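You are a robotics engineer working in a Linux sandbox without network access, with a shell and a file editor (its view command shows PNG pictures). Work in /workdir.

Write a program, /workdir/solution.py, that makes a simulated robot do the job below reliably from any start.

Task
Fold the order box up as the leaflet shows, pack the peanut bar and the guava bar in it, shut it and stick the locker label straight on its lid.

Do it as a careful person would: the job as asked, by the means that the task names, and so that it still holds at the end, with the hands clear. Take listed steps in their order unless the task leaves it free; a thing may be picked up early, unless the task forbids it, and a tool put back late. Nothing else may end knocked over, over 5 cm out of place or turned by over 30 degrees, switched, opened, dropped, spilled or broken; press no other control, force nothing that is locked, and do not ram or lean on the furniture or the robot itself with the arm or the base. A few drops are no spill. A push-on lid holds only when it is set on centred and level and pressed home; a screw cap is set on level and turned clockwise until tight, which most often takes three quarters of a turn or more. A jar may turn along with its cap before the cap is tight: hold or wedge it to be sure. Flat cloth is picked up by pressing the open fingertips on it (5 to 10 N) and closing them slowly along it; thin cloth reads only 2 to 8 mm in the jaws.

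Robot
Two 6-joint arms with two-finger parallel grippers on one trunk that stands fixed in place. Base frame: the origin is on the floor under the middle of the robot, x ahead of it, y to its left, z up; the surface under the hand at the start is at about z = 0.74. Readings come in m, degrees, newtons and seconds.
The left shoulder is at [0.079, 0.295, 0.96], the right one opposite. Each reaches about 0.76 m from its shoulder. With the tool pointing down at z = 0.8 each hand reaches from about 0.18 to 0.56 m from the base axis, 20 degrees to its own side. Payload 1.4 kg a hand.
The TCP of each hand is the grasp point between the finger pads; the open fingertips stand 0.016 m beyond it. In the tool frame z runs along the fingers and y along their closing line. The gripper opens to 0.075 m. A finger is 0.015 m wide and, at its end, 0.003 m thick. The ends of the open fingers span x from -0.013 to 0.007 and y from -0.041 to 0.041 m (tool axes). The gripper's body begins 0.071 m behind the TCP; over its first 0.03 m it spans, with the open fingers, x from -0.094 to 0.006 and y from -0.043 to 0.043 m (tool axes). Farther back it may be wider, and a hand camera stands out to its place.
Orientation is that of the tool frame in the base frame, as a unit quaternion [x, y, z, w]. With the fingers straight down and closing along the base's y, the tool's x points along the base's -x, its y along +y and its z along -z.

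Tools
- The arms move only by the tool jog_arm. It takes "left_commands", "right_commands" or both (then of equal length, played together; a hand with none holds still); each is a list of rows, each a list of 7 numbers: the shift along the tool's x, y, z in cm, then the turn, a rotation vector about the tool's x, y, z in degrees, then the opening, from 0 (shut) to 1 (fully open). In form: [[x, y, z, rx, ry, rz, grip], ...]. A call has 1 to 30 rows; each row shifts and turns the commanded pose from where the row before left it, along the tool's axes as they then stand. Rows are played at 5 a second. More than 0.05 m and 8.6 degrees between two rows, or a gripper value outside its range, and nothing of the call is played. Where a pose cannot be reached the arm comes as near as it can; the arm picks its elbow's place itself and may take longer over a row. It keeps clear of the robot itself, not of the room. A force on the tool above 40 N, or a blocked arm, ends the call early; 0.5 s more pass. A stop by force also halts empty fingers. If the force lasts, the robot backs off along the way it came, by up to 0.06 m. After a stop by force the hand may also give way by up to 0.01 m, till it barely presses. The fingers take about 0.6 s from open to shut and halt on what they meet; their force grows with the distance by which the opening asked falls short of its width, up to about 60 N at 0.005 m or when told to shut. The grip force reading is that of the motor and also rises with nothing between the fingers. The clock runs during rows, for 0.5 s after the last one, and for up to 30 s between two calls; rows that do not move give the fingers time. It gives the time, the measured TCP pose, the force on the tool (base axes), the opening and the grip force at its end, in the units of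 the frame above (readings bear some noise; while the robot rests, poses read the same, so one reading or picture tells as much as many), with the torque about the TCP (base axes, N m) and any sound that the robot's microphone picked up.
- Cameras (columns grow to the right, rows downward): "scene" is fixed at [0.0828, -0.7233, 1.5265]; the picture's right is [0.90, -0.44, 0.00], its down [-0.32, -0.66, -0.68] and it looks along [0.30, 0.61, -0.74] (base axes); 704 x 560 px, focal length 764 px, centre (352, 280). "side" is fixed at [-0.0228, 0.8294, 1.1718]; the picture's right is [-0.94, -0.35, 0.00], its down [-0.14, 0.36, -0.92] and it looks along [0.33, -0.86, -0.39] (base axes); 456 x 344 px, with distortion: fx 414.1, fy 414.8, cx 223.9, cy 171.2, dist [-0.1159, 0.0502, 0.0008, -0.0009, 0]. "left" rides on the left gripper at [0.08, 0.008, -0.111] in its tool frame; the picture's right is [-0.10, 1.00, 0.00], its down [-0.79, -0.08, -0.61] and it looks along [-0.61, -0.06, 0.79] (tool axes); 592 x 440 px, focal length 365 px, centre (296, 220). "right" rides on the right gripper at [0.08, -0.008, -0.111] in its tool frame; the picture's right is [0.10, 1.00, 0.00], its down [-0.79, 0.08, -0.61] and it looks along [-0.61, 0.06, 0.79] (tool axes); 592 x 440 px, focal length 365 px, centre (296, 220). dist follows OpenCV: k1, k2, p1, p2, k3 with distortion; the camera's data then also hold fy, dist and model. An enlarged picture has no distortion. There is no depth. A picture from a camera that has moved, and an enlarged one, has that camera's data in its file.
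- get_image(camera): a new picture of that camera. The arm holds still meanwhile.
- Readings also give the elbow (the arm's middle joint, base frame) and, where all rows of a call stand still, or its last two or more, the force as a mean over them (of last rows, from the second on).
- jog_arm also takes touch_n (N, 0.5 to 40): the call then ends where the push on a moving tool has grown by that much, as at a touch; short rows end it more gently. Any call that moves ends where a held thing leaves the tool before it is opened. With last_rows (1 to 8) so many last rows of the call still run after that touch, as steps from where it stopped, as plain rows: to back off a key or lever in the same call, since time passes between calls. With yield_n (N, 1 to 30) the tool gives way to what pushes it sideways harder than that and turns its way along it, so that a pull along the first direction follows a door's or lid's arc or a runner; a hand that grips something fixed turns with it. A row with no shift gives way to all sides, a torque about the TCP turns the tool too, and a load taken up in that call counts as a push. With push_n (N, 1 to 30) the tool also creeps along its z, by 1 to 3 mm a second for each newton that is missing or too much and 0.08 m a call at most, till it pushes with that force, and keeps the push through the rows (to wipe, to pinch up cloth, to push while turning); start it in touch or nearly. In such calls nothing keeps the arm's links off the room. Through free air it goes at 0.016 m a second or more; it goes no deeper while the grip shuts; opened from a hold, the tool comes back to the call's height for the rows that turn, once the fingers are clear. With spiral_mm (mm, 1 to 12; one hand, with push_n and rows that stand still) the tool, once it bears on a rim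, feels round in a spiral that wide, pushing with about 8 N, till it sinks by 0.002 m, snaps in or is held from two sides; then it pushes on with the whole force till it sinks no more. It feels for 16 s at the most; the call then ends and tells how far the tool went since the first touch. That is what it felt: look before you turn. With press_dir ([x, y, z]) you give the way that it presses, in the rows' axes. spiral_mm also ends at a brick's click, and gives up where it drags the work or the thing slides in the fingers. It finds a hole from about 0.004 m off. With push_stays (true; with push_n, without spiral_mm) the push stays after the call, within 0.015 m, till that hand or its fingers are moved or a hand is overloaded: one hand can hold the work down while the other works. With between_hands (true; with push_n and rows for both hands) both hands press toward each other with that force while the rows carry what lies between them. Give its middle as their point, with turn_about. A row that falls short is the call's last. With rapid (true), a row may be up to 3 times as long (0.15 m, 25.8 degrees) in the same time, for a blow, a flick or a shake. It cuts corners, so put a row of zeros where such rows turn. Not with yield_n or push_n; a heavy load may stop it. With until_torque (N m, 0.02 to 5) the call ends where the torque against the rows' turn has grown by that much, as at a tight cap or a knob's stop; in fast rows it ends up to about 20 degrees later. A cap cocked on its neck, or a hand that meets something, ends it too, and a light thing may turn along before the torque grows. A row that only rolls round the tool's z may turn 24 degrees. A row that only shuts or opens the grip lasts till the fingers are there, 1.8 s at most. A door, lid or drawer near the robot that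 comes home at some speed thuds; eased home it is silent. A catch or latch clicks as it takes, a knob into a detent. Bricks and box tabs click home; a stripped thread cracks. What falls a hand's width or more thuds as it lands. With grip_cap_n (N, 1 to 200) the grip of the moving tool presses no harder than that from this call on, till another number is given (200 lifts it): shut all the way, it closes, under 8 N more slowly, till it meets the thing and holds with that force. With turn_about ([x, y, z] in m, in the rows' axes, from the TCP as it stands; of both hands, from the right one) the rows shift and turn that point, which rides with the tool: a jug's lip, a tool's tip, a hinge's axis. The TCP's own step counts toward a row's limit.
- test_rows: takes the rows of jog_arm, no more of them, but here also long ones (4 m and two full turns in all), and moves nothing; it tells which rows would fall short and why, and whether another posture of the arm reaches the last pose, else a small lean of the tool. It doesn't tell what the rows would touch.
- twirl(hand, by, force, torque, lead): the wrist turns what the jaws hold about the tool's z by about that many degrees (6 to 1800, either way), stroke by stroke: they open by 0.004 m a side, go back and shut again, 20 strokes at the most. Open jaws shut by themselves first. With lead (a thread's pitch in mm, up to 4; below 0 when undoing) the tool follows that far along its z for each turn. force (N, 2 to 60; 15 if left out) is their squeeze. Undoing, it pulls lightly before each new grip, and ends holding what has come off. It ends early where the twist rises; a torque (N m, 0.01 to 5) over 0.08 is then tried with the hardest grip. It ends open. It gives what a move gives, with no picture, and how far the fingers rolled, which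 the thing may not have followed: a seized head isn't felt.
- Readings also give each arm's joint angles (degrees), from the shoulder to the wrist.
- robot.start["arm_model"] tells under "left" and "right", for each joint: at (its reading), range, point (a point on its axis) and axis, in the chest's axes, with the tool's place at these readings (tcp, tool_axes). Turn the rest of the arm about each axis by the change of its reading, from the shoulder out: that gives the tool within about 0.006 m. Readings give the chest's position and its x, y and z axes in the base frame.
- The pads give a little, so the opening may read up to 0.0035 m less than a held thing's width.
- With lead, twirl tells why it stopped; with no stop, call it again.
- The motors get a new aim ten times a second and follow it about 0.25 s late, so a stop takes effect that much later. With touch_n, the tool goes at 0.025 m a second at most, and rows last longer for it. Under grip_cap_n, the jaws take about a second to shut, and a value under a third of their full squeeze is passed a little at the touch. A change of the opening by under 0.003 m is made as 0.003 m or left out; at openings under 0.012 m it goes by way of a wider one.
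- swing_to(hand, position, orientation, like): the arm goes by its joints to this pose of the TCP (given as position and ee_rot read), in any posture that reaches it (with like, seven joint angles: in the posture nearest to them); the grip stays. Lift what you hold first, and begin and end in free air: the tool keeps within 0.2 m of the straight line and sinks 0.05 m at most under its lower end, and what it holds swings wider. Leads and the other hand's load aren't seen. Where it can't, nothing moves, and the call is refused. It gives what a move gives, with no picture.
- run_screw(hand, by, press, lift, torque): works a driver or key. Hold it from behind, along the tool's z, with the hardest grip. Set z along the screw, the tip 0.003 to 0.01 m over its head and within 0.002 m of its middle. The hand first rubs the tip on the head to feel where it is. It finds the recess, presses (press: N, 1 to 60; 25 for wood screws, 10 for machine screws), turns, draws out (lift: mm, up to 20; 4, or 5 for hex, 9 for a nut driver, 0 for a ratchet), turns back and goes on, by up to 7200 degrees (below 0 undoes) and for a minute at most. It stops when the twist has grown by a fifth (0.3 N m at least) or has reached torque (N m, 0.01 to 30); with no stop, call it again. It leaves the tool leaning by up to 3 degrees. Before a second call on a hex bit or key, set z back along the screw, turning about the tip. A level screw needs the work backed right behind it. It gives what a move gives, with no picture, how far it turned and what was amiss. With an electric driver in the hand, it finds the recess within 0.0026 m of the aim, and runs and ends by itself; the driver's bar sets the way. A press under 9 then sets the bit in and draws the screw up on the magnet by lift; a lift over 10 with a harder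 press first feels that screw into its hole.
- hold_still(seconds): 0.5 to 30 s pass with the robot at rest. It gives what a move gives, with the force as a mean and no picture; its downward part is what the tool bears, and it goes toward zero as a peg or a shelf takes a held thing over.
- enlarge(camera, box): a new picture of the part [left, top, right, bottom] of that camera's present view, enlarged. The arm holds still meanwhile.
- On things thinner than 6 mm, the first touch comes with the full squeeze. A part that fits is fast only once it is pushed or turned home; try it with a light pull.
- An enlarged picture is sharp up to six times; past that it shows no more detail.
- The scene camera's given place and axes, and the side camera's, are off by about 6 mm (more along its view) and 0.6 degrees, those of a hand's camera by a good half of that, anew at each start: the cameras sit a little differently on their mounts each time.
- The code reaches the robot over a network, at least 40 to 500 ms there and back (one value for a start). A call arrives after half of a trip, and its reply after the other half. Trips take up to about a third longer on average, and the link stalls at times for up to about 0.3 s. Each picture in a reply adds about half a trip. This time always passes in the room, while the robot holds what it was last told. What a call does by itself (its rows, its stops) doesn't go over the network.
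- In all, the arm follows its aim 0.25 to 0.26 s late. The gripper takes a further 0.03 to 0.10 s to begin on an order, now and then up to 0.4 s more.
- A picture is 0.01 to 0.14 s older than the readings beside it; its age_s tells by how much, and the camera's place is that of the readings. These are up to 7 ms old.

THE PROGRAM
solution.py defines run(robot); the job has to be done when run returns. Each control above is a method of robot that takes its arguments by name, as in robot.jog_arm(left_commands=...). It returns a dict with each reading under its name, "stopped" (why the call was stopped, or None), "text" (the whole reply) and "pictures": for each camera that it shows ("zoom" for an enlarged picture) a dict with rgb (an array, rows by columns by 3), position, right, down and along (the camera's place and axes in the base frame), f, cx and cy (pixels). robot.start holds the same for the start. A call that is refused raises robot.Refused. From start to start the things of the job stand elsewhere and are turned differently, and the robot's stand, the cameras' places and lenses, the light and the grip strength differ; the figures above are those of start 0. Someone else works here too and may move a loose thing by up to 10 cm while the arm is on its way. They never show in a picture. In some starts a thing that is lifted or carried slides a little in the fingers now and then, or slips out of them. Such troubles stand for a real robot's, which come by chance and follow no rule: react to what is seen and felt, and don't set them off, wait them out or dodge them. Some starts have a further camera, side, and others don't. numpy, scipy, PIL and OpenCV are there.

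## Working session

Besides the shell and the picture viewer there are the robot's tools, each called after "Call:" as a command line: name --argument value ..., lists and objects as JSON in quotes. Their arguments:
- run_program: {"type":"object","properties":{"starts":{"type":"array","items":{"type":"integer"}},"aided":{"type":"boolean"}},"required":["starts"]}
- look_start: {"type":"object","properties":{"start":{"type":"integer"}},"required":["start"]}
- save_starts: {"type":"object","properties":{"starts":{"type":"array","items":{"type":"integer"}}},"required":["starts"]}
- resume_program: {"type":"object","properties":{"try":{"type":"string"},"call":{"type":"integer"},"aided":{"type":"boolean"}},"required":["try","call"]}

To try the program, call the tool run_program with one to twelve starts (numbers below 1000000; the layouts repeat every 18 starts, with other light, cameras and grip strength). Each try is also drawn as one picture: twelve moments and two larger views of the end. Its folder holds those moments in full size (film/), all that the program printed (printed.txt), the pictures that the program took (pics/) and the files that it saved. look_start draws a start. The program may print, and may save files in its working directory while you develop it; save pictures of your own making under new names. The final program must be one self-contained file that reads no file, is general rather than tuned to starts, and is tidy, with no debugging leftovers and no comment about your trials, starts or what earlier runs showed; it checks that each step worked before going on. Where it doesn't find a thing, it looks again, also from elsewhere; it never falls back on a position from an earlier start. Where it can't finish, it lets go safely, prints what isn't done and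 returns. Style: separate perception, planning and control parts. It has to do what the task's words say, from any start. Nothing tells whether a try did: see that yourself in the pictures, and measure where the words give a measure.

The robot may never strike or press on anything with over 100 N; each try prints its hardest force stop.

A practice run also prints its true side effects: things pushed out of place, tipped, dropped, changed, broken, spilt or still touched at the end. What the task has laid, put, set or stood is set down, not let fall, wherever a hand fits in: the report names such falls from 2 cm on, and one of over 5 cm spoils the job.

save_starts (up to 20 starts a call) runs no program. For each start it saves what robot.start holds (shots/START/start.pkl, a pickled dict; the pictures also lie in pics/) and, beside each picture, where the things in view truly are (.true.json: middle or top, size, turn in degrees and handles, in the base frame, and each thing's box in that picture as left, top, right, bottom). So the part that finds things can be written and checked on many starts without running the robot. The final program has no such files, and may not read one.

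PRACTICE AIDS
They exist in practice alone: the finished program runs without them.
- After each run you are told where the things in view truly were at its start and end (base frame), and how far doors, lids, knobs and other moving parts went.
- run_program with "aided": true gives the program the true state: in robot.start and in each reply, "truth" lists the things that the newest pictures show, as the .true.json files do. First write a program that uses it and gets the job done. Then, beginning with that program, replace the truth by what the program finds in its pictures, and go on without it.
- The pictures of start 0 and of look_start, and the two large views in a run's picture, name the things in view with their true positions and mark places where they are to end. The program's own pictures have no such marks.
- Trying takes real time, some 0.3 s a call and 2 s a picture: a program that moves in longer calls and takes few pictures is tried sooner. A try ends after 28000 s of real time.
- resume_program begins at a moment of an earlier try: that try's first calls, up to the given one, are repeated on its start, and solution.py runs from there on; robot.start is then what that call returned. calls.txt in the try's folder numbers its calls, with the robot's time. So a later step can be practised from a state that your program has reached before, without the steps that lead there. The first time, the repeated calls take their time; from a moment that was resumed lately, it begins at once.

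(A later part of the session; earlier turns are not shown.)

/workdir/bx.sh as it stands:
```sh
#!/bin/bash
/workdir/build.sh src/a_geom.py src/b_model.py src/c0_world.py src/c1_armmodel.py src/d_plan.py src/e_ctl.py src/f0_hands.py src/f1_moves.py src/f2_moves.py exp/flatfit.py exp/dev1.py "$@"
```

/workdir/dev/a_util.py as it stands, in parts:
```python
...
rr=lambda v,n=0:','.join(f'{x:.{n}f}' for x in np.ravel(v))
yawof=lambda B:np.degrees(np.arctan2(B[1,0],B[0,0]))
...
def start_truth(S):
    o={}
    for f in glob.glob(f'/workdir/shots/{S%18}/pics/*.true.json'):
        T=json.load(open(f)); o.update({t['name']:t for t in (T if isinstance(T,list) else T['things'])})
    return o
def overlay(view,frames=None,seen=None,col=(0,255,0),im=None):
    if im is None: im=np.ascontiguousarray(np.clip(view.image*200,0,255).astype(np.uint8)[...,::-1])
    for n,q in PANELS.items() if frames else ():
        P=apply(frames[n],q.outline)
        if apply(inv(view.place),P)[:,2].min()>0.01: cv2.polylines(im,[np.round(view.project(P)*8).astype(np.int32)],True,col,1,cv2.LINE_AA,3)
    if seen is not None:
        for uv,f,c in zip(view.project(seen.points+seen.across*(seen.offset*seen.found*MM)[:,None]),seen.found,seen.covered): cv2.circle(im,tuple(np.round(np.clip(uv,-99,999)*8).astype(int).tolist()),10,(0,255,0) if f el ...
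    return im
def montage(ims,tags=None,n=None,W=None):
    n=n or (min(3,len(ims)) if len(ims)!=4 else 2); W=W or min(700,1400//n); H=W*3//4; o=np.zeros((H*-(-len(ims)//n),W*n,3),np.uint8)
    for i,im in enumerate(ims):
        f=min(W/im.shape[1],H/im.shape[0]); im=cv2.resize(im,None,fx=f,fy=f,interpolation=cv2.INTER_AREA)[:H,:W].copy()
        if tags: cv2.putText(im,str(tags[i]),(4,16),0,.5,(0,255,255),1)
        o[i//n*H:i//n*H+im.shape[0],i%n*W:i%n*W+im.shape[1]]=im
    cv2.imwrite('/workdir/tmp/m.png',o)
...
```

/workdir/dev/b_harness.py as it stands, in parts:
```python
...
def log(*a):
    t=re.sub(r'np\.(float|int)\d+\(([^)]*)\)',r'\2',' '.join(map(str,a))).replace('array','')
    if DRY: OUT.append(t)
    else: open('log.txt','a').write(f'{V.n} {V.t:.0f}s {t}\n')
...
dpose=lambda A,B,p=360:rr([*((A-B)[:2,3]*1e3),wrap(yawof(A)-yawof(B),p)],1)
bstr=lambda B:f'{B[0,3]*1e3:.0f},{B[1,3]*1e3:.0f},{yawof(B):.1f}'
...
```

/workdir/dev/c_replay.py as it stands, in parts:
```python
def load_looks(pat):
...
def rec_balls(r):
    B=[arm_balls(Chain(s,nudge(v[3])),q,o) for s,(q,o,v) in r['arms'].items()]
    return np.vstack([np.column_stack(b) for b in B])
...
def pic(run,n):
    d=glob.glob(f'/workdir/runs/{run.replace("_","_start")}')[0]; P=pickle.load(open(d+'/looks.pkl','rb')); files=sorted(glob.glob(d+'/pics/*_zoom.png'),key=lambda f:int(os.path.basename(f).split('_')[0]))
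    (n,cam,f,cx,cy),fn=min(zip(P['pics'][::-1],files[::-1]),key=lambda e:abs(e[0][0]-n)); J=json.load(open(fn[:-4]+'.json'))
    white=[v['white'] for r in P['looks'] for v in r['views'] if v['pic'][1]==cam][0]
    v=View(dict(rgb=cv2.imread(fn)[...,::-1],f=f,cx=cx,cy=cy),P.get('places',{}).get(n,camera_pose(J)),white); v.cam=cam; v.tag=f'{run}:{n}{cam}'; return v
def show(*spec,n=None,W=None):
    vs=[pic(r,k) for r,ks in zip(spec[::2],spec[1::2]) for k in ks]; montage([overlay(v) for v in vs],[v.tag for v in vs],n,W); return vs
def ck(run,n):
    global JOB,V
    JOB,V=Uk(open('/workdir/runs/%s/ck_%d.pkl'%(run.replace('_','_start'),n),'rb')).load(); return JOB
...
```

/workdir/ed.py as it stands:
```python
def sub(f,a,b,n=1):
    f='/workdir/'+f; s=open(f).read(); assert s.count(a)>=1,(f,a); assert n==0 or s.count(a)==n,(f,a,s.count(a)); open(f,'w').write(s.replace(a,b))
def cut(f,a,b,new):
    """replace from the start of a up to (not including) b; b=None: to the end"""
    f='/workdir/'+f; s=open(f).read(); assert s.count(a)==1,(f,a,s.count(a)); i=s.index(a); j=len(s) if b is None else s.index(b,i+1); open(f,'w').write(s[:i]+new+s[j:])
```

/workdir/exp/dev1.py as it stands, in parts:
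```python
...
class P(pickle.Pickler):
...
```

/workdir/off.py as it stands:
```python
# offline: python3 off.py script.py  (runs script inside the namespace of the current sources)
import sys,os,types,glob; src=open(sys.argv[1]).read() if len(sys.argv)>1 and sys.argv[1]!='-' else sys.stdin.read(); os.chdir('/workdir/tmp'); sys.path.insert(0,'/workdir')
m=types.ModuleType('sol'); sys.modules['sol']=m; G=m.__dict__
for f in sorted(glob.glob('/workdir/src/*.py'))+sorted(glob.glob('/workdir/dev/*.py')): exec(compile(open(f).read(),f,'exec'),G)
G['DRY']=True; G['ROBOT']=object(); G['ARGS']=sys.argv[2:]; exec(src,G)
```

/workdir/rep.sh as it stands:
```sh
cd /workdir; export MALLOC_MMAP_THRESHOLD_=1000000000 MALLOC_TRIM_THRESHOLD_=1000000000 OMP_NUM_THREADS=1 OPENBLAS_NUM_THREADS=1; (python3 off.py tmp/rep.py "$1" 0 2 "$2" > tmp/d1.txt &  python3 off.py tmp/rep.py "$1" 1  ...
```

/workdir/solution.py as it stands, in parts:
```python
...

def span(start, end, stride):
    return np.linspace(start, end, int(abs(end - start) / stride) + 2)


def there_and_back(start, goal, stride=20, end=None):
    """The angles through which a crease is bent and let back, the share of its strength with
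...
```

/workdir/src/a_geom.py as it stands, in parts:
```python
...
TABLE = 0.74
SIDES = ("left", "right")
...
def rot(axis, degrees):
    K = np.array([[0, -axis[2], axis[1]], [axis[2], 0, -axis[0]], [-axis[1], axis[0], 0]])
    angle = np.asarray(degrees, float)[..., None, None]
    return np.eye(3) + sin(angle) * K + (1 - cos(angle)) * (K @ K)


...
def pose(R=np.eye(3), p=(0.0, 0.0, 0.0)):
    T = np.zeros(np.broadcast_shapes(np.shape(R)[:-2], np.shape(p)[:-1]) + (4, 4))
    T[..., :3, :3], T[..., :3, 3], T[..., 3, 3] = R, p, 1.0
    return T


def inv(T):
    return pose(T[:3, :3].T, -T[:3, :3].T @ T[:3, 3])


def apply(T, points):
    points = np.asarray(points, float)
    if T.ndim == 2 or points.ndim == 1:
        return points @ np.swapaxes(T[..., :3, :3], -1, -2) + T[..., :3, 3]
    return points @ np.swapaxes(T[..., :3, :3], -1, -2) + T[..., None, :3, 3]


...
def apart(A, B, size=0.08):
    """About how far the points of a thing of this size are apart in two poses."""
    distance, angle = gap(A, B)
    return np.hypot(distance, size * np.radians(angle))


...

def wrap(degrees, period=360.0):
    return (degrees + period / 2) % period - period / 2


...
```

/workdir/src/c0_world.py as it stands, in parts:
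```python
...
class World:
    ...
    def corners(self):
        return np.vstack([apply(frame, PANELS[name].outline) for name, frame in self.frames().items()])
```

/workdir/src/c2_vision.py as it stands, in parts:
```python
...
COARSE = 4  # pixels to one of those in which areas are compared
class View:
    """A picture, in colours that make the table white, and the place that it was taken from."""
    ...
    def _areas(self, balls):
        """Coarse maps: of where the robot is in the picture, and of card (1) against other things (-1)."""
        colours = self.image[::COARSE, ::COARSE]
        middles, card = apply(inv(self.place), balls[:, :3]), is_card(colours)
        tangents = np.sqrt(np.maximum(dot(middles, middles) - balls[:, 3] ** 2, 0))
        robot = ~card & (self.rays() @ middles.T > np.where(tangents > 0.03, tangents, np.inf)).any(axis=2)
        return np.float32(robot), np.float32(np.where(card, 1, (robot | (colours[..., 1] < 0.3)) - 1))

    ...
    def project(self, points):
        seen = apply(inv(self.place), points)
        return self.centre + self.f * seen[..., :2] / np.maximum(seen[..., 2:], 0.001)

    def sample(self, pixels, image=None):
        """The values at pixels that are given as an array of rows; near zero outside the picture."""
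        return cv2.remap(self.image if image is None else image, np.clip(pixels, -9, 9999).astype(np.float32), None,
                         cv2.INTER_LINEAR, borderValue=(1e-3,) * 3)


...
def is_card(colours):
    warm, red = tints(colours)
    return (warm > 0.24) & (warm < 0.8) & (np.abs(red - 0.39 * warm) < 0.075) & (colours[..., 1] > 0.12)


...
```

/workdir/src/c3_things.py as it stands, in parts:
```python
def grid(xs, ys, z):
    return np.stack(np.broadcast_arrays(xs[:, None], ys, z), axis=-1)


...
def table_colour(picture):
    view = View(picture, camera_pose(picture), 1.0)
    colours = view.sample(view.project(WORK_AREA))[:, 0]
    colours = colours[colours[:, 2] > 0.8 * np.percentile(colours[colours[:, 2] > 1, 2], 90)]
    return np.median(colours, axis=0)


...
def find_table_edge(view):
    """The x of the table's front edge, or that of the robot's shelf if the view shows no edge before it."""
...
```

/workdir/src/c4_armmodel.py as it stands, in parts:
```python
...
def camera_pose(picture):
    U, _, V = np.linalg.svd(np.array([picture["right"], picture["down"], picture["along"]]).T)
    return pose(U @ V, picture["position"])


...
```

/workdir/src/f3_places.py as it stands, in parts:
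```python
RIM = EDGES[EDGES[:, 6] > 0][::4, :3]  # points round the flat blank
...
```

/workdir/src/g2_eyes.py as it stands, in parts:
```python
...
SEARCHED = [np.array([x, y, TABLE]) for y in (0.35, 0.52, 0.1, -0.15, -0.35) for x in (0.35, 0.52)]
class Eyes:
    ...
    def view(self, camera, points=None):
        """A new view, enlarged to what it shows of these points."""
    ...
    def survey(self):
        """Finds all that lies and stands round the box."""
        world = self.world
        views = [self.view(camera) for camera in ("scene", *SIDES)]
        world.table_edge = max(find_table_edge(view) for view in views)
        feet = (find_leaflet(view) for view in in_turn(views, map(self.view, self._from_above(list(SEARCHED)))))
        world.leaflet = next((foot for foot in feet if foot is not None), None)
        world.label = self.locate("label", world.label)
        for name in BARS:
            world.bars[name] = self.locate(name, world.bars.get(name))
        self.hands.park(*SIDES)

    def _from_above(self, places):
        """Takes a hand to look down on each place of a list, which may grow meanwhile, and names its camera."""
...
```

```bash
cd /workdir && python3 - <<'E'
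from ed import *
sub('src/a_geom.py','def wrap(degrees','''def span(start, end, stride):
    return np.linspace(start, end, int(abs(end - start) / stride) + 2)


def wrap(degrees''')
E
python3 off.py <<'E'
import itertools
for run in ('097','088'):
  L=load_looks(run)
  for (k,s),g in itertools.groupby(L,lambda r:(r['id'].split(':')[0],r['stage'])):
    if s in(2,3):
        n='front' if s==2 else 'back'; g=list(g); a=[r['true'][1].get(n,-r['est'][1][n]) for r in g]; i=[j for j,x in enumerate(a) if abs(x)>100]
        if i: print(k,n,' '.join('%.0f'%x for x in a[i[0]:i[0]+12]),'| moved',' '.join('%.0f'%(apart(r['est'][0],g[i[0]-1]['est'][0])*1e3) for r in g[i[0]:i[0]+12]))
E
(time ./rep.sh 097) 2>&1 | cut -c1-120
```

```text
097_36 front 137 141 144 147 150 92 | moved 1 0 1 1 1 1
097_36 back 138 140 142 141 -82 82 80 80 80 140 143 145 | moved 0 1 2 13 69 69 10 10 11 11 11 11
097_39 front 137 140 143 147 88 | moved 1 1 1 1 1
097_39 back 139 143 147 88 | moved 0 0 0 1
097_41 front 137 140 143 147 88 | moved 0 0 0 0 0
097_41 back 137 139 140 100 84 | moved 0 0 0 49 106
097_42 front 137 139 142 146 149 89 | moved 0 0 0 0 0 0
097_42 back 139 141 144 147 138 | moved 5 5 5 5 7
097_46 front 138 140 142 146 156 94 | moved 0 1 0 0 0 1
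097_46 back 139 141 143 145 146 147 87 | moved 1 1 1 1 2 2 2
097_48 front 139 143 147 88 | moved 0 0 0 0
097_48 back 138 140 142 144 145 146 86 | moved 0 0 0 1 1 1 1
097_50 front 138 142 147 151 91 | moved 0 0 0 0 1
097_50 back 138 139 138 105 88 -92 -92 | moved 1 1 18 58 133 133 133
088_0 front 138 141 145 148 89 | moved 1 1 1 1 1
088_0 back 141 146 149 90 | moved 0 0 1 1
088_12 front 138 142 146 152 94 | moved 0 0 0 0 0
088_12 back 140 144 148 89 | moved 0 0 0 4
088_17 front 139 143 147 88 | moved 0 1 1 1
088_17 back 139 143 147 89 | moved 0 0 0 1
088_6 front 137 141 144 147 88 | moved 1 0 1 0 0
088_6 back 142 146 149 90 | moved 0 1 1 0
088_7 front 139 142 147 152 94 | moved 1 1 0 0 0
088_7 back 136 138 139 138 139 140 142 144 130 | moved 17 22 27 35 42 43 44 44 44
088_8 front 138 142 146 150 92 | moved 0 0 0 0 0
088_8 back 140 144 147 89 | moved 1 1 1 1
097_36:157 s2 rfe=-40(!-31) 
097_36:182 s3 lbe=-4(!3) 
097_36:187 s3 rbe=-7(!9) 
097_36:192 s3 rbe=-11(!-4) 
097_36:197 s3  E4.6,0.6,-1.5
097_36:214 s3 lw=0(!64) lo=0(!47) lt=-0(!50) li=-0(!63) rfe=-30(!-8) rw=0(!-6) E33.6,11.7,-10.2
097_36:319 s6 rbe=64(!56) 
097_36:394 s12 rbe=63(!112) 
097_36:413 s12 rbe=63(!110) 
097_36:433 s12 lbe=90(!103) 
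097_36:456 s12 lfe=90(!100) rbe=63(!112) 
097_36:471 s12 lfe=90(!107) lbe=90(!95) 
097_36:490 s13 rt=22(!1) 
097_39:340 s12 lbe=90(!95) 
097_39:355 s12 lfe=90(!109) lbe=90(!110) 
097_39:404 s13 rt=78(!54) ri=101(!60) 
097_39:422 s13 rfe=90(!83) rbe=90(!84) 
097_41:186 s3 back=100(!145) lid=1(!-14) lfe=-16(!35) rw=0(!-12) ro=0(!20) E39.5,-4.4,11.8
097_41:195 s3 back=84(!123) lbe=-1(!28) rbe=-1(!-40) ro=0(!77) rt=0(!14) bottom=0(!5) E65.1,-23.2,22.3
097_42:172 s2 lfe=-27(!-15) 
097_42:227 s3 rw=-10(!-1) 
097_46:157 s2 front=156(!152) lfe=-63(!-41) rfe=-63(!-47) 
097_46:183 s3 rbe=-6(!-0) 
097_46:193 s3 rbe=-15(!-7) 
097_50:137 s2 rfe=-28(!-23) 
097_50:142 s2 front=151(!148) lfe=-44(!-36) 
097_50:181 s3 rbe=-6(!4) 
097_50:190 s3 back=105(!128) lid=1(!-11) lfe=-28(!5) rbe=-1(!6) E21.6,-7.7,6.6
097_50:199 s3 back=88(!108) lfe=-28(!-8) lbe=-1(!15) rbe=2(!-36) ro=-0(!84) rt=-0(!14) E57.5,-42.0,21.9
097_50:217 s3  E14.6,-47.5,-87.3
097_50:225 s3  E9.6,-49.6,-87.7
[''] 70 looks; bad 15 32 t 184
[''] 71 looks; bad 16 34 t 179

real	3m8.771s
user	6m3.201s
sys	0m0.567s
```

```bash
cd /workdir && cat src/f3_places.py; grep -n "def find_leaflet" -A32 src/c3_things.py; python3 sm.py 097 0 16 39 | cut -c1-420
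```

```text
RIM = EDGES[EDGES[:, 6] > 0][::4, :3]  # points round the flat blank
NEAR_RIM = RIM[RIM[:, 0] < 0.115]  # those that stay low once the lid is up
BLANK_MIDDLE = pose(p=(0.05, 0.0, 0.0))


def lying(x, y, yaw=0.0, height=CARD / 2):
    return pose(rot(Z, yaw), (x, y, TABLE + height))


def rim_gaps(block, boxes, rim=RIM):
    return block.gaps((apply(np.array(boxes), rim), 0.0)).min(axis=-1)


def blank_costs(world, boxes, berth):
    """How near the flat blank comes, in each of these poses, to what stands on the table for good."""
    blocks = [block for name, block in world.blocks().items() if name not in BARS] + [SHELF]
    return sum(crowding(rim_gaps(block, boxes), berth) for block in blocks)


def work_place(world):
    """Where both hands can get at the box from all sides. While the lid lies back, it needs room before the leaflet."""
    xs, ys = np.arange(0.352, 0.39, 0.004), np.arange(0.03, 0.108, 0.005)
    boxes = np.array([lying(x, y) for x, y in product(xs, ys)])
    is_open, blocks = world.angles["back"] < 60, world.blocks()
    costs = ((((0.374 if is_open else 0.386, 0.03) - boxes[:, :2, 3]) / (0.02, 0.05)) ** 2).sum(axis=1)
    costs += 14 * crowding(rim_gaps(blocks["feeder"], boxes, NEAR_RIM), 0.1)
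    if is_open and "leaflet" in blocks:
        costs += crowding(rim_gaps(blocks["leaflet"], boxes), 0.04) + 300 * np.maximum(0, -rim_gaps(blocks["leaflet"], boxes))
    return boxes[costs.argmin()]


def first_place_costs(world, boxes):
    """How ill each pose of the flat blank suits the first fold, for which a finger needs table before its front edge."""
    boxes, goal = np.array(boxes), work_place(world)
    front = apply(boxes, np.array([[-0.1153, -0.06, 0], [-0.1153, 0.06, 0]]))[..., 0]
    yaws = np.array([yaw_of(box) for box in boxes])
    return ((((boxes - goal)[:, :2, 3] / [0.07, 0.05]) ** 2).sum(axis=1) + (yaws / 16) ** 2 + 4 * blank_costs(world, boxes, 0.015)
            + 6 * crowding(front.mean(axis=1) - world.table_edge, 0.042) + 60 * crowding(front.max(axis=1) - SHELF_FRONT, 0.075))


def first_places(world):
    """The poses of the flat blank that promise most for the first fold."""
    boxes = [lying(*place) for place in product(np.arange(0.3, 0.47, 0.008), np.arange(-0.03, 0.16, 0.03), range(-24, 25, 8))]
    return [boxes[i] for i in np.argsort(first_place_costs(world, boxes))[:14]]


def blank_course(world, goal):
    """Poses through which the flat blank slides to the goal."""
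    start, goal = world.box @ BLANK_MIDDLE, goal @ BLANK_MIDDLE
    distance, angle = gap(start, goal)
    shares, courses = np.linspace(0, 1, int(max(distance / 0.02, angle / 8)) + 2)[1:], []
    for detour in product(np.arange(-0.06, 0.07, 0.02), repeat=2):
        course = [shifted(blend(start, goal, s), sin(180 * s) * np.r_[detour, 0]) @ inv(BLANK_MIDDLE) for s in shares]
        courses.append((blank_costs(world, course, 0.02).sum() + 10 * np.hypot(*detour), course))
    return min(courses, key=lambda entry: entry[0])[1]


def slides(world, course, side):
    """Ways for one hand to press on its own end of the flat blank and to take it through these poses."""
    moves, press, boxes = [], 6.0, np.array([world.box] + course)
    spots = [(u, s * v) for s in (1, -1) for u, v in ((0, 185), (0, 122), (35, 185), (-35, 185), (-86, 60), (-85, 115), (85, 115), (170, 55), (250, 30))]
    for spot, heading, lean in product(spots, (-40, 0, 40), product((0, -20, -35), (0, 20))):
        points = apply(boxes, np.array([*spot, 1.5]) * MM)
        aside = (SIGN[side] * (points - (boxes @ BLANK_MIDDLE)[:, :3, 3])[:, 1]).min()
        if aside > 0.07 and points[:, 0].min() > world.table_edge + 0.03:
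            tips = standing(hand(heading, (lean[0], SIGN[side] * lean[1])), points)
            steps = [Step(shifted(tips[0], 0.04 * Z)), Step(shifted(tips[0], 0.005 * Z)), Step(tips[0], push=-press * Z, pace=0.003)]
            steps += [Step(tip, push=press * (0.38 * unit(way) - Z)) for tip, way in zip(tips[1:], np.diff(points, axis=0))]
            steps += [steps[-1], Step(tips[-1], push=-press * Z), Step(tips[-1]), Step(shifted(tips[-1], 0.04 * Z))]
            moves.append(Move(side, steps, (np.hypot(*lean) / 45) ** 2 + (heading / 120) ** 2 + 0.1 / aside, (spot, heading, lean)))
    return moves


def box_returns(world, goal):
    """Ways to pinch the front wall, once that is up, and to take the box to the goal."""
    hinge, angle, moves = Hinge(world, "front"), world.angles["front"], []
    for side, flip, slant, along in product(SIDES, (1, -1), (-20, 0, 20, 40), (38, -38)):
        tip = pose(astride(hinge, angle, flip, SIGN[side] * slant), hinge.point(along, 38, angle))
        boxes = [blend(world.box, goal, share) for share in span(0, 1, 0.3)]
        steps = [Step(drawn_back(tip, 0.05), 0.034), Step(tip, 0.034, exact=True), Step(tip, squeeze=25.0)]
        steps += [Step(box @ inv(world.box) @ tip, box=box) for box in boxes]
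        last = steps[-1]
        steps += [replace(last, exact=True), replace(last, opening=0.034, squeeze=FULL_GRIP), Step(drawn_back(last.tip, 0.05), 0.034, box=goal)]
        moves.append(Move(side, steps, (slant / 50) ** 2, (flip, slant, along)))
    return moves


def needed_room(world, course):
    """Points of the table that the box passes on its course and that the fingers need round it afterward."""
    work = work_place(world)
    boxes = course + [blend(course[-1], work, s) for s in (0.5, 1.0)]
    margins = grid(np.linspace(-0.07, 0.09, 6), np.linspace(-0.26, 0.26, 15), 0.0).reshape(-1, 3)
    return np.vstack([apply(np.array(boxes), RIM).reshape(-1, 3), apply(work, margins)])


def bar_room(bar, points):
    return Block(bar, BAR / 2).gaps((points, 0.0)).min()


def bar_rests(world, name, points):
    """Free places for a bar, clear of these points, each with a cost. From those near the robot it can't be packed."""
    others = [block for other, block in world.blocks().items() if other != name]
    outline, goals = grid(np.linspace(-0.06, 0.05, 6), np.linspace(-0.04, 0.04, 4), 0.0).reshape(-1, 3), []
    for x, y, sign in product(np.arange(0.32, 0.58, 0.03), np.arange(0.24, 0.5, 0.03), (1, -1)):
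        goal = lying(x, sign * y, 0, BAR[2] / 2)
        room = min([bar_room(goal, points)] + [rim_gaps(block, [goal], outline)[0] - block.berth for block in others])
        if room > 0.012 and x > world.table_edge + 0.08:
            goals.append((crowding(room, 0.04) + 4 * gap(goal, world.bars[name])[0] + 3 * np.hypot(x - 0.44, y - 0.33), goal))
    goals.sort(key=lambda entry: entry[0])
    near = [(cost + 5, goal) for cost, goal in goals if goal[0, 3] < 0.4]
    return [entry for entry in goals if entry[1][0, 3] > 0.4][:7] + near[:3]
135:def find_leaflet(view):
136-    """The pose of the middle of the leaflet's foot, the nearest long dark line on the table; None if there is none."""
137-    spots, feet = grid(np.arange(-0.2, 0.25, 0.002), np.arange(-0.44, 0.44, 0.002), 0.0), []
138-    for yaw in np.arange(-30, 30, 1.0):
139-        frame = pose(rot(Z, yaw), (0.7, 0.05, TABLE))
140-        colours = cv2.blur(view.sample(view.project(apply(frame, spots))), (9, 1))
141-        shade = np.log(colours[..., 1])
142-        dark = (np.minimum(shade[:-10], shade[10:]) - shade[6:-4] > 0.025) & (colours[6:-4, :, 1] > 0.01)
143-        share = cv2.blur((dark & ~is_card(colours[6:-4])).astype(np.float32), (191, 1), borderType=cv2.BORDER_CONSTANT)
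144-        feet += [(row.max(), frame @ pose(p=spots[i + 6, int(np.median(np.flatnonzero(row > row.max() - 0.01)))]))
145-                 for i, row in enumerate(share) if row.max() > 0.65]
146-    nearest = min((foot[0, 3] for _, foot in feet), default=0)
147-    return max((entry for entry in feet if entry[1][0, 3] < nearest + 0.03), key=lambda entry: entry[0], default=(0, None))[1]
S39: [0]; spot scene guava bar None; edge 0.182 leaflet 556,181,24.0; box 349,93,-18.0; regain right -4,-4,-2; cal 0.82 -8.0,0.6,0.3,-0.1,-0.4 -2.5,1.7,-0.6,-0.1,-0.6 G -7.4,0.0,0.2; spot scene label 457,-291,38.1 E-0.9,-3.1,-0.1 z0; spot scene guava bar None; edge 0.182 leaflet 565,191,24.0; [1]; #66 slide_blank L c0.5; #66 beside R c0.6; box 360,88,-17.8; box 343,41,-15.6; #76 first_folds L c1.6; TILT8 bottom=8; TI
```

```bash
cd /workdir && python3 sm.py 097 1 16 39; python3 off.py <<'E'
for S in range(18):
    T=start_truth(S); l=[v for k,v in T.items() if 'leaf' in k]; e,f=pickle.load(open('lay.pkl','rb'))[S]
    print(S,[ (rr(np.array(v['centre'])*1e3),v['yaw'],rr(np.array(v['size'])*1e3)) for v in l][:1],bstr(f) if f is not None else None,'edge %.0f'%(e*1e3))
vs=show('097_39',(3,),n=1,W=700)
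E
```

```text
S39: [1]; #66 slide_blank L c0.5; #66 beside R c0.6; box 360,88,-17.8; box 343,41,-15.6; #76 first_folds L c1.6; TILT8 bottom=8; TILT35 bottom=35 front=49; box 353,27,-4.1 bottom=0 front=46 back=29; [2]; #111 front_wall_folds L c1.2; front=137 lfe=-5 rfe=-5; front=140 lfe=-10 rfe=-10; front=143 lfe=-18 rfe=-18; front=147 lfe=-28 rfe=-28; front=88 lfe=-14 rfe=-14; [3]; #149 back_wall_folds R c5.5 rw:4@3; back=139 lid=3 lbe=-5 rbe=-5; back=143 lbe=-13 rbe=-13; back=147 lbe=-23 rbe=-23; back=88 lbe=-14 rbe=-14; [4]; #187 box_returns L c0.0; box 379,80,0.3; #204 ear_folds L c26.5 leaflet:-37@0; lbe=-17?; back=86? lbe=-14; back=80? lbe=89; [5]; #223 ear_folds L c-0.2; front=83 lfe=92; [6]; #236 ear_folds R c2.5 feeder:9@0; back=78? rbe=91; [7]; #257 ear_folds R c0.7 margin4; rfe=88; [8]; [9]; [10]; [11]; [12]; #271 side_lifts L c0.7; lo=24; #292 front_wall_folds L c-0.3; front=86; #301 back_wall_folds R c1.5; back=89; #317 side_rolls L c1.9 tuck:5@13; box 381,78,0.7; heard: click, click; front=88? lfe=90 lo=90 lt=82 li=98; #340 top_presses L 10 c0.5; lid=0; lbe=90(!108) lt=89 li=90(!103); [13]; #355 side_lifts R c2.7; box 382,80,1.5 ro=24; #376 side_rolls R c2.5; box 381,82,1.5 ro=90 rt=78(!52) ri=101(!60); #404 top_presses R 10 c0.5; rt=79(!52) ri=100(!59); heard: click, click; rfe=90(!83) rbe=90(!84) rt=89(!72) ri=90(!106); [14]; spot scene peanut bar 347,494,-36.6 E1.7,1.2,0.2 z0; spot scene guava bar None; spot side guava bar None; spot left guava bar 556,327,80.3 E1.1,2.6,0.1 z-0; #431 bar_packs L c1.8 rt:4@11 ri:3@11; spot left peanut bar 348,494,-36.5 E2.5,0.6,0.3 z-1; regain left -5,2,-4; in box True 2,-30,9 yaw 0 tilt 0; [15]; spot scene guava bar None; spot side guava bar None; spot left guava bar 557,327,80.0 E1.9,2.6,-0.2 z0; #461 bar_shifts L c43.1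 leaflet:-52@2 tuck:5@0; WAY left 4.6 approach leaflet:-7@24 tuck:-1@22; regain left -8,-3,-11; spot left guava bar 556,329,80.3 E1.6,4.6,0.1 z-1; WAY left 13.2 carry_bar leaflet:-51@0 lid:-9@1 tuck:8@2 lw:7@1; regain left -8,-6,-7; spot scene guava bar 403,476,0.7 E2.2,1.4,-0.5 z0; #480 bar_packs L c1.8 lt:3@11 li:3@11; spot left guava bar 404,477,1.0 E3.0,2.8,-0.2 z-1; regain left 21,-6,27; look 0.16 E7.3,76.0,-9.2 TILT90 front=91 back=91; **15@499 the box isn't seen; look 0.32 box 428,24,14.1 E44.9,11.5,-0.1 TILT87 back=89? tuck=65? lw=-50? rw=0(!160); #511 box_returns L c0.1; regain left -19,9,-0; look 0.11 E-27.0,111.8,-7.5 TILT55 lid=-8(!-0) lw=0(!-50) rw=160?; **15@521 the box isn't seen; **15@521 EXC; 896s real 1365 cpu 97 pics 272
0 [] 659,-111,1.0 edge 146
1 [] 610,219,-14.0 edge 146
2 [] 702,-35,-7.0 edge 224
3 [] 711,107,3.0 edge 200
4 [] 711,3,16.0 edge 238
5 [] 658,149,9.0 edge 146
6 [] 688,45,-14.0 edge 146
7 [] 739,-58,11.0 edge 238
8 [] 594,50,10.0 edge 146
9 [] 625,-76,-9.0 edge 170
10 [] 702,1,-10.0 edge 146
11 [] 789,99,-3.0 edge 282
12 [] 800,99,-8.0 edge 286
13 [] 698,-98,0.0 edge 226
14 [] 785,3,8.0 edge 282
15 [] 783,162,-9.0 edge 292
16 [] 599,37,12.0 edge 146
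17 [] 665,182,-3.0 edge 146
```

View /workdir/shots/3/pics/000_scene.png

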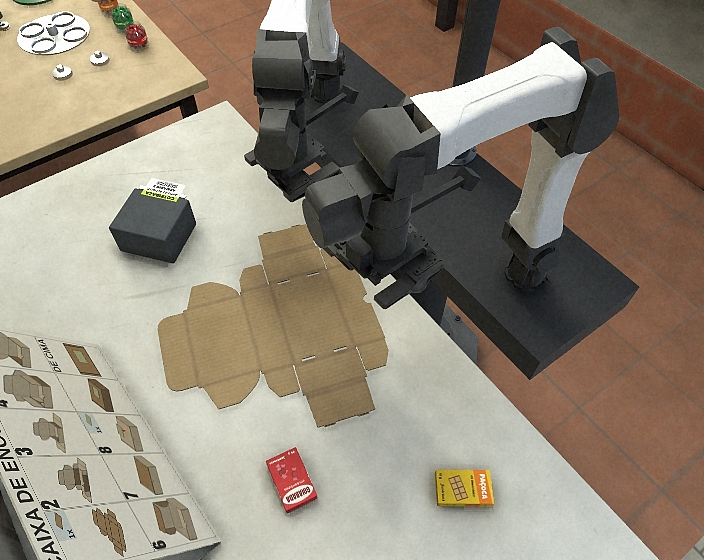

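```bash
cd /workdir && ls shots | tr '\n' ' '; ls runs/097_start39/pics | head -4; python3 - <<'E'
from ed import *
cut('src/c3_things.py','    nearest = min((foot[0, 3]',None,'''    feet = [(share, foot) for share, foot in feet if printed_share(view, foot) > 0.08]
    nearest = min((foot[0, 3] for _, foot in feet), default=0)
    return max((entry for entry in feet if entry[1][0, 3] < nearest + 0.03), key=lambda entry: entry[0], default=(0, None))[1]
''')
sub('src/c3_things.py','''def find_leaflet(view):
    """The pose of the middle of the leaflet's foot, the nearest long dark line on the table; None if there is none."""''','''def printed_share(view, foot):
    """How much print is seen where the lower part of a leaflet with this foot would be."""
    face = grid(np.arange(-0.06, -0.012, 0.002), np.arange(-0.17, 0.17, 0.002), 0.0)
    shade = view.sample(view.project(apply(foot @ pose(rot(Y, 110)), face)))[..., 1]
    plain = cv2.morphologyEx(shade, cv2.MORPH_CLOSE, np.ones((7, 7)))
    return np.mean(shade < 0.93 * plain)


def find_leaflet(view):
    """The pose of the middle of the leaflet's foot, a long dark line on the table below print; None if there is none."""''')
E
python3 off.py <<'E'
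lay=pickle.load(open('lay.pkl','rb')); seen=set()
for d in sorted(glob.glob('/workdir/runs/09[07]_*')+glob.glob('/workdir/shots/*')):
    S=int(re.findall(r'\d+',d)[-1])
    if S in seen or not os.path.exists(d+'/pics/000_scene.png'): continue
    seen.add(S); J=json.load(open(d+'/pics/000_scene.json')); J['rgb']=cv2.imread(d+'/pics/000_scene.png')[...,::-1]
    v=View(J,camera_pose(J),table_colour(J)); T=lay[S%18][1]; f=find_leaflet(v)
    print(S,'%.2f %.2f %.2f'%tuple(printed_share(v,T@pose(p=(x,0,0))) for x in (0,-.05,-.1)),None if f is None else dpose(f,T),end=' | ')
E
```

```text
0 1 10 11 12 13 14 15 16 17 2 3 4 5 6 7 8 9 000_left.json
000_left.png
000_right.json
000_right.png
1 0.14 0.10 0.01 0.0,0.0,0.0 | 12 0.09 0.10 0.00 0.0,0.0,0.0 | 18 0.15 0.03 0.03 14.9,-4.3,1.0 | 21 0.11 0.05 0.01 5.5,42.0,-1.0 | 24 0.14 0.12 0.01 -19.4,5.4,-1.0 | 25 0.10 0.00 0.01 1.5,-7.9,0.0 | 26 0.00 0.02 0.02 24.3,-49.0,-1.0 | 27 0.09 0.00 0.01 -11.4,-8.3,0.0 | 28 0.13 0.12 0.00 5.3,21.2,-1.0 | 29 0.10 0.00 0.00 -8.9,-17.6,0.0 | 33 0.10 0.01 0.04 21.0,-7.9,1.0 | 34 0.06 0.00 0.02 3.1,4.7,0.0 | 36 0.15 0.01 0.04 22.7,2.0,1.0 | 37 0.14 0.14 0.10 -23.9,-165.0,2.0 | 39 0.20 0.16 0.12 -32.5,27.0,-2.0 | 41 0.04 0.01 0.02 10.6,-21.2,2.0 | 42 0.10 0.00 0.03 55.6,175.4,-15.0 | 46 0.13 0.11 0.10 159.4,-74.8,0.0 | 48 0.14 0.11 0.00 -0.9,1.7,1.0 | 50 0.11 0.12 0.01 -3.8,6.2,-1.0 | 0 0.11 0.14 0.03 0.0,0.0,0.0 | 10 0.10 0.13 0.03 0.0,0.0,0.0 | 11 0.12 0.00 0.01 0.0,0.0,0.0 | 13 0.07 0.00 0.01 0.9,-32.0,-1.0 | 14 0.10 0.06 0.02 0.0,0.0,0.0 | 15 0.09 0.12 0.02 0.0,0.0,0.0 | 16 0.06 0.00 0.01 110.3,-94.9,-1.0 | 17 0.10 0.08 0.07 0.0,0.0,0.0 | 2 0.07 0.01 0.08 0.5,-12.2,0.0 | 3 0.11 0.00 0.01 0.0,0.0,0.0 | 4 0.14 0.05 0.01 0.0,0.0,0.0 | 5 0.10 0.17 0.01 0.0,0.0,0.0 | 6 0.15 0.29 0.14 0.0,0.0,0.0 | 7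 0.08 0.01 0.03 0.0,0.0,0.0 | 8 0.10 0.11 0.08 0.0,0.0,0.0 | 9 0.11 0.16 0.12 0.0,0.0,0.0 | 
```

```bash
cd /workdir && cp src_old5/c3_things.py src/ && python3 - <<'E'
from ed import *
f='src/c3_things.py'
sub(f,'''def find_leaflet(view):
    """The pose of the middle of the leaflet's foot, the nearest long dark line on the table; None if there is none."""''','''def find_leaflet(view, before):
    """The pose of the middle of the leaflet's foot: the nearest long dark line on the table that has
    these points before it. None if there is none."""''')
sub(f,'''    nearest = min((foot[0, 3]''','''    feet = [(share, foot) for share, foot in feet if apply(inv(foot), before)[:, 0].max() < 0.003]
    nearest = min((foot[0, 3]''')
sub('src/g2_eyes.py','find_leaflet(view) for','find_leaflet(view, world.corners()) for')
E
python3 off.py <<'E'
lay=pickle.load(open('lay.pkl','rb'))
for d in sorted(glob.glob('/workdir/runs/09[07]_*')):
    S=int(re.findall(r'\d+',d)[-1]); run=os.path.basename(d).replace('start',''); P=pickle.load(open(d+'/looks.pkl','rb'))
    sc=[p for p in P['pics'] if p[1]=='scene']; f0=min(p[2] for p in sc); ns=[p[0] for p in sc if p[2]<f0*1.01]
    if not P['looks']: continue
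    r=P['looks'][1]; n=[k for k in ns if k>r['n']][0]; v=pic(run,n)
    B=ck(run,1).world.box if os.path.exists(d+'/ck_1.pkl') else r['est'][0]
    f=find_leaflet(v,apply(B,RIM)); print(S,None if f is None else dpose(f,lay[S%18][1])+' gap%.0f'%(apply(inv(f)@B,RIM)[:,0].max()*1e3),end=' | ')
    if S==39: montage([overlay(v)],None,1,704)
E
```

```text
1 22.6,9.4,3.0 gap-94 | 12 10.8,-9.6,0.0 gap-135 | 18 12.7,1.7,1.0 gap-33 | 21 -4.3,37.6,-1.0 gap-49 | 24 116.3,-175.9,-1.0 gap-175 | 25 -3.4,-15.2,-1.0 gap-82 | 26 15.5,-7.4,0.0 gap-59 | 27 -5.8,-11.2,0.0 gap-83 | 28 -0.1,14.1,-1.0 gap-96 | 29 -1.9,-26.4,1.0 gap-99 | 33 0.6,4.0,0.0 gap-17 | 34 -8.0,10.4,-1.0 gap-42 | 36 175.9,189.8,2.0 gap-201 | 37 36.3,-0.4,1.0 gap-68 | 39 -11.4,67.4,-1.0 gap-64 | 41 18.1,-7.5,2.0 gap-45 | 42 -41.7,-6.4,-2.0 gap3 | 46 -5.3,-7.2,0.0 gap-98 | 48 8.8,-1.5,1.0 gap-124 | 50 3.9,9.2,-1.0 gap-105 | 
```

View /workdir/tmp/m.png

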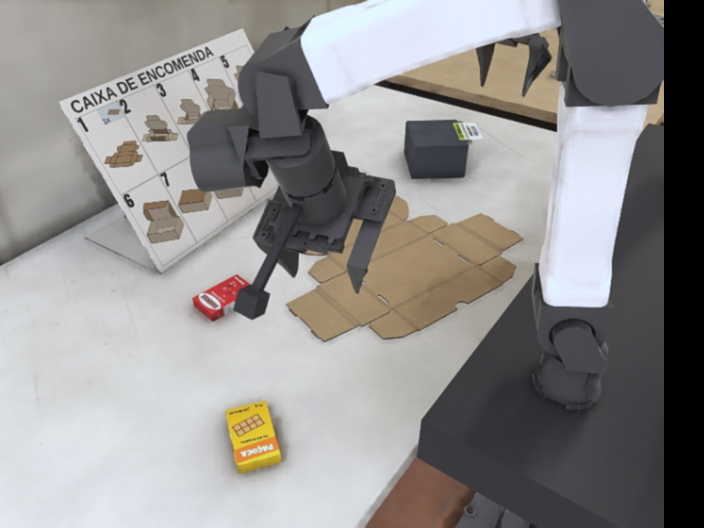

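```bash
cd /workdir && python3 - <<'E'
from ed import *
cut('src/c3_things.py','def find_leaflet(',None,'''def dark_lines(view, spots):
    """For rows of spots on the table, whether a view shows them, and whether it shows a dark line along the row there."""
    pixels = view.project(spots)
    colours = cv2.blur(view.sample(pixels), (9, 1))
    hidden = (view.sample(pixels / COARSE, view.robot) > 0.3) | (colours[..., 1] < 0.01) | is_card(colours)
    shown = cv2.dilate(np.uint8(hidden), np.ones((13, 1))) == 0
    shade = np.log(colours[..., 1])
    dark = np.minimum(np.roll(shade, 6, axis=0), np.roll(shade, -4, axis=0)) - shade > 0.025
    return np.float32([shown, cv2.dilate(np.uint8(dark), np.ones((2, 1))) & shown])


def find_leaflet(views, before):
    """The pose of the middle of the leaflet's foot: the nearest long dark line on the table that has
    these points before it. None if there is none."""
    spots, feet = grid(np.arange(-0.2, 0.25, 0.002), np.arange(-0.44, 0.44, 0.002), 0.0), []
    for yaw in np.arange(-25, 25, 1.0):
        frame = pose(rot(Z, yaw), (0.7, 0.05, TABLE))
        shown, dark = (cv2.blur(count, (191, 1), borderType=cv2.BORDER_CONSTANT)
                       for count in sum(dark_lines(view, apply(frame, spots)) for view in views))
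        feet += [(row.max(), frame @ pose(p=spots[i, int(np.median(np.flatnonzero(row > row.max() - 0.01)))]))
                 for i, row in enumerate(dark / (shown + 0.15)) if row.max() > 0.55]
    feet = [(share, foot) for share, foot in feet if apply(inv(foot), before)[:, 0].max() < 0.003]
    nearest = min((foot[:3, 3] @ foot[:3, 0] for _, foot in feet), default=0)
    near = [(share, foot) for share, foot in feet if foot[:3, 3] @ foot[:3, 0] < nearest + 0.06]
    return max(near, key=lambda entry: entry[0], default=(0, None))[1]
''')
sub('src/g2_eyes.py','''        views = [self.view(camera) for camera in ("scene", *SIDES)]
        world.table_edge = max(find_table_edge(view) for view in views)
        feet = (find_leaflet(view, world.corners()) for view in in_turn(views, map(self.view, self._from_above(list(SEARCHED)))))
        world.leaflet = next((foot for foot in feet if foot is not None), None)
''','''        views = [self.view(camera) for camera in ("scene", *SIDES)]
        world.table_edge = max(find_table_edge(view) for view in views)
        world.leaflet = find_leaflet(views, world.corners())
        if world.leaflet is None:
            views += map(self.view, self._from_above([np.array([0.6, y, TABLE]) for y in (0.2, -0.15)]))
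            world.leaflet = find_leaflet(views, world.corners())
''')
E
cat > tmp/leaf.py <<'E'
lay=pickle.load(open('lay.pkl','rb'))
for d in sorted(glob.glob('/workdir/runs/%s_*'%ARGS[0])):
    S=int(re.findall(r'\d+',d)[-1]); run=os.path.basename(d).replace('start',''); P=pickle.load(open(d+'/looks.pkl','rb'))
    sc=[p for p in P['pics'] if p[1]=='scene']; f0=min(p[2] for p in sc); ns=[p[0] for p in sc if p[2]<f0*1.01]
    if not P['looks']: continue
    r=P['looks'][1]; B=r['est'][0]; o=[]
    for n in [k for k in ns if [p[1] for p in P['pics'] if k<p[0]<=k+2]==['left','right']][:2]:
        vs=[]
        for k in (n,n+1,n+2):
            v=pic(run,k); v.robot,v.cardness=v._areas(rec_balls(r)); vs.append(v)
        f=find_leaflet(vs,apply(B,RIM))
        o.append('None' if f is None else rr([*(inv(lay[S%18][1])@f)[:2,3]*1e3,yawof(f)-yawof(lay[S%18][1])]))
        if f is not None: q=[dark_lines(v,apply(f,grid(np.arange(-.02,.021,.002),np.arange(-.19,.19,.002),0.)))[:,10].mean(1) for v in vs]
    print(S,*o,' '.join(rr(x*10) for x in q))
E
time python3 off.py tmp/leaf.py "09[07]"
```

```text
1 -0,-8,1 387,163,-2 1,0 0,0 0,0
12 7,-14,1 None 10,10 7,2 3,0
18 None 14,1,2 10,10 7,6 0,0
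21 10,32,-1 2,18,0 10,9 6,6 4,0
24 -10,130,1 -20,-30,-3 9,4 7,6 8,6
25 -4,-18,-1 1,-23,-3 10,5 10,6 4,3
26 55,-319,-1 13,-48,1 5,2 10,8 8,8
27 155,-294,25 -2,-22,0 10,10 7,0 7,7
28 134,527,13 -4,-26,0 10,10 8,7 9,8
29 80,-127,-5 3,-2,-1 10,9 5,0 4,4
33 281,-462,15 0,6,0 10,10 0,0 7,7
34 161,397,-19 217,300,-35 3,2 0,0 2,1
36 187,243,1 19,-12,3 10,6 6,5 5,5
37 232,-76,2 36,-2,1 10,10 4,4 10,5
39 209,310,4 -9,22,-1 7,6 7,7 8,8
41 90,327,-18 19,-6,2 10,10 5,5 8,7
42 65,419,-11 -7,147,-7 7,5 2,2 3,1
46 1,-18,-1 -1,-16,1 10,10 6,0 4,4
48 None 15,-4,1 10,10 6,6 3,0
50 -202,-376,-29 12,-2,0 10,9 6,6 7,5
real	0m35.858s
user	0m36.623s
sys	0m3.167s
```

```bash
cd /workdir && python3 off.py <<'E'
lay=pickle.load(open('lay.pkl','rb')); ims=[]
for run in ('097_39','097_41','090_28','097_48'):
    d='/workdir/runs/'+run.replace('_','_start'); P=pickle.load(open(d+'/looks.pkl','rb')); r=P['looks'][1]
    sc=[p for p in P['pics'] if p[1]=='scene']; f0=min(p[2] for p in sc); ns=[p[0] for p in sc if p[2]<f0*1.01]
    n=[k for k in ns if [p[1] for p in P['pics'] if k<p[0]<=k+2]==['left','right']][1]; vs=[]
    for k in (n,n+1,n+2): v=pic(run,k); v.robot,v.cardness=v._areas(rec_balls(r)); vs.append(v)
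    f=find_leaflet(vs,apply(r['est'][0],RIM))
    for v in vs:
        im=v.sample(v.project(apply(f@pose(rot(Y,110)),grid(np.arange(-.33,.02,.001),np.arange(.26,-.26,-.001),0.))))
        ims.append(np.ascontiguousarray(np.clip(im*200,0,255).astype(np.uint8)[...,::-1]))
montage(ims,None,3,520)
E
```

```text
(no output)
```

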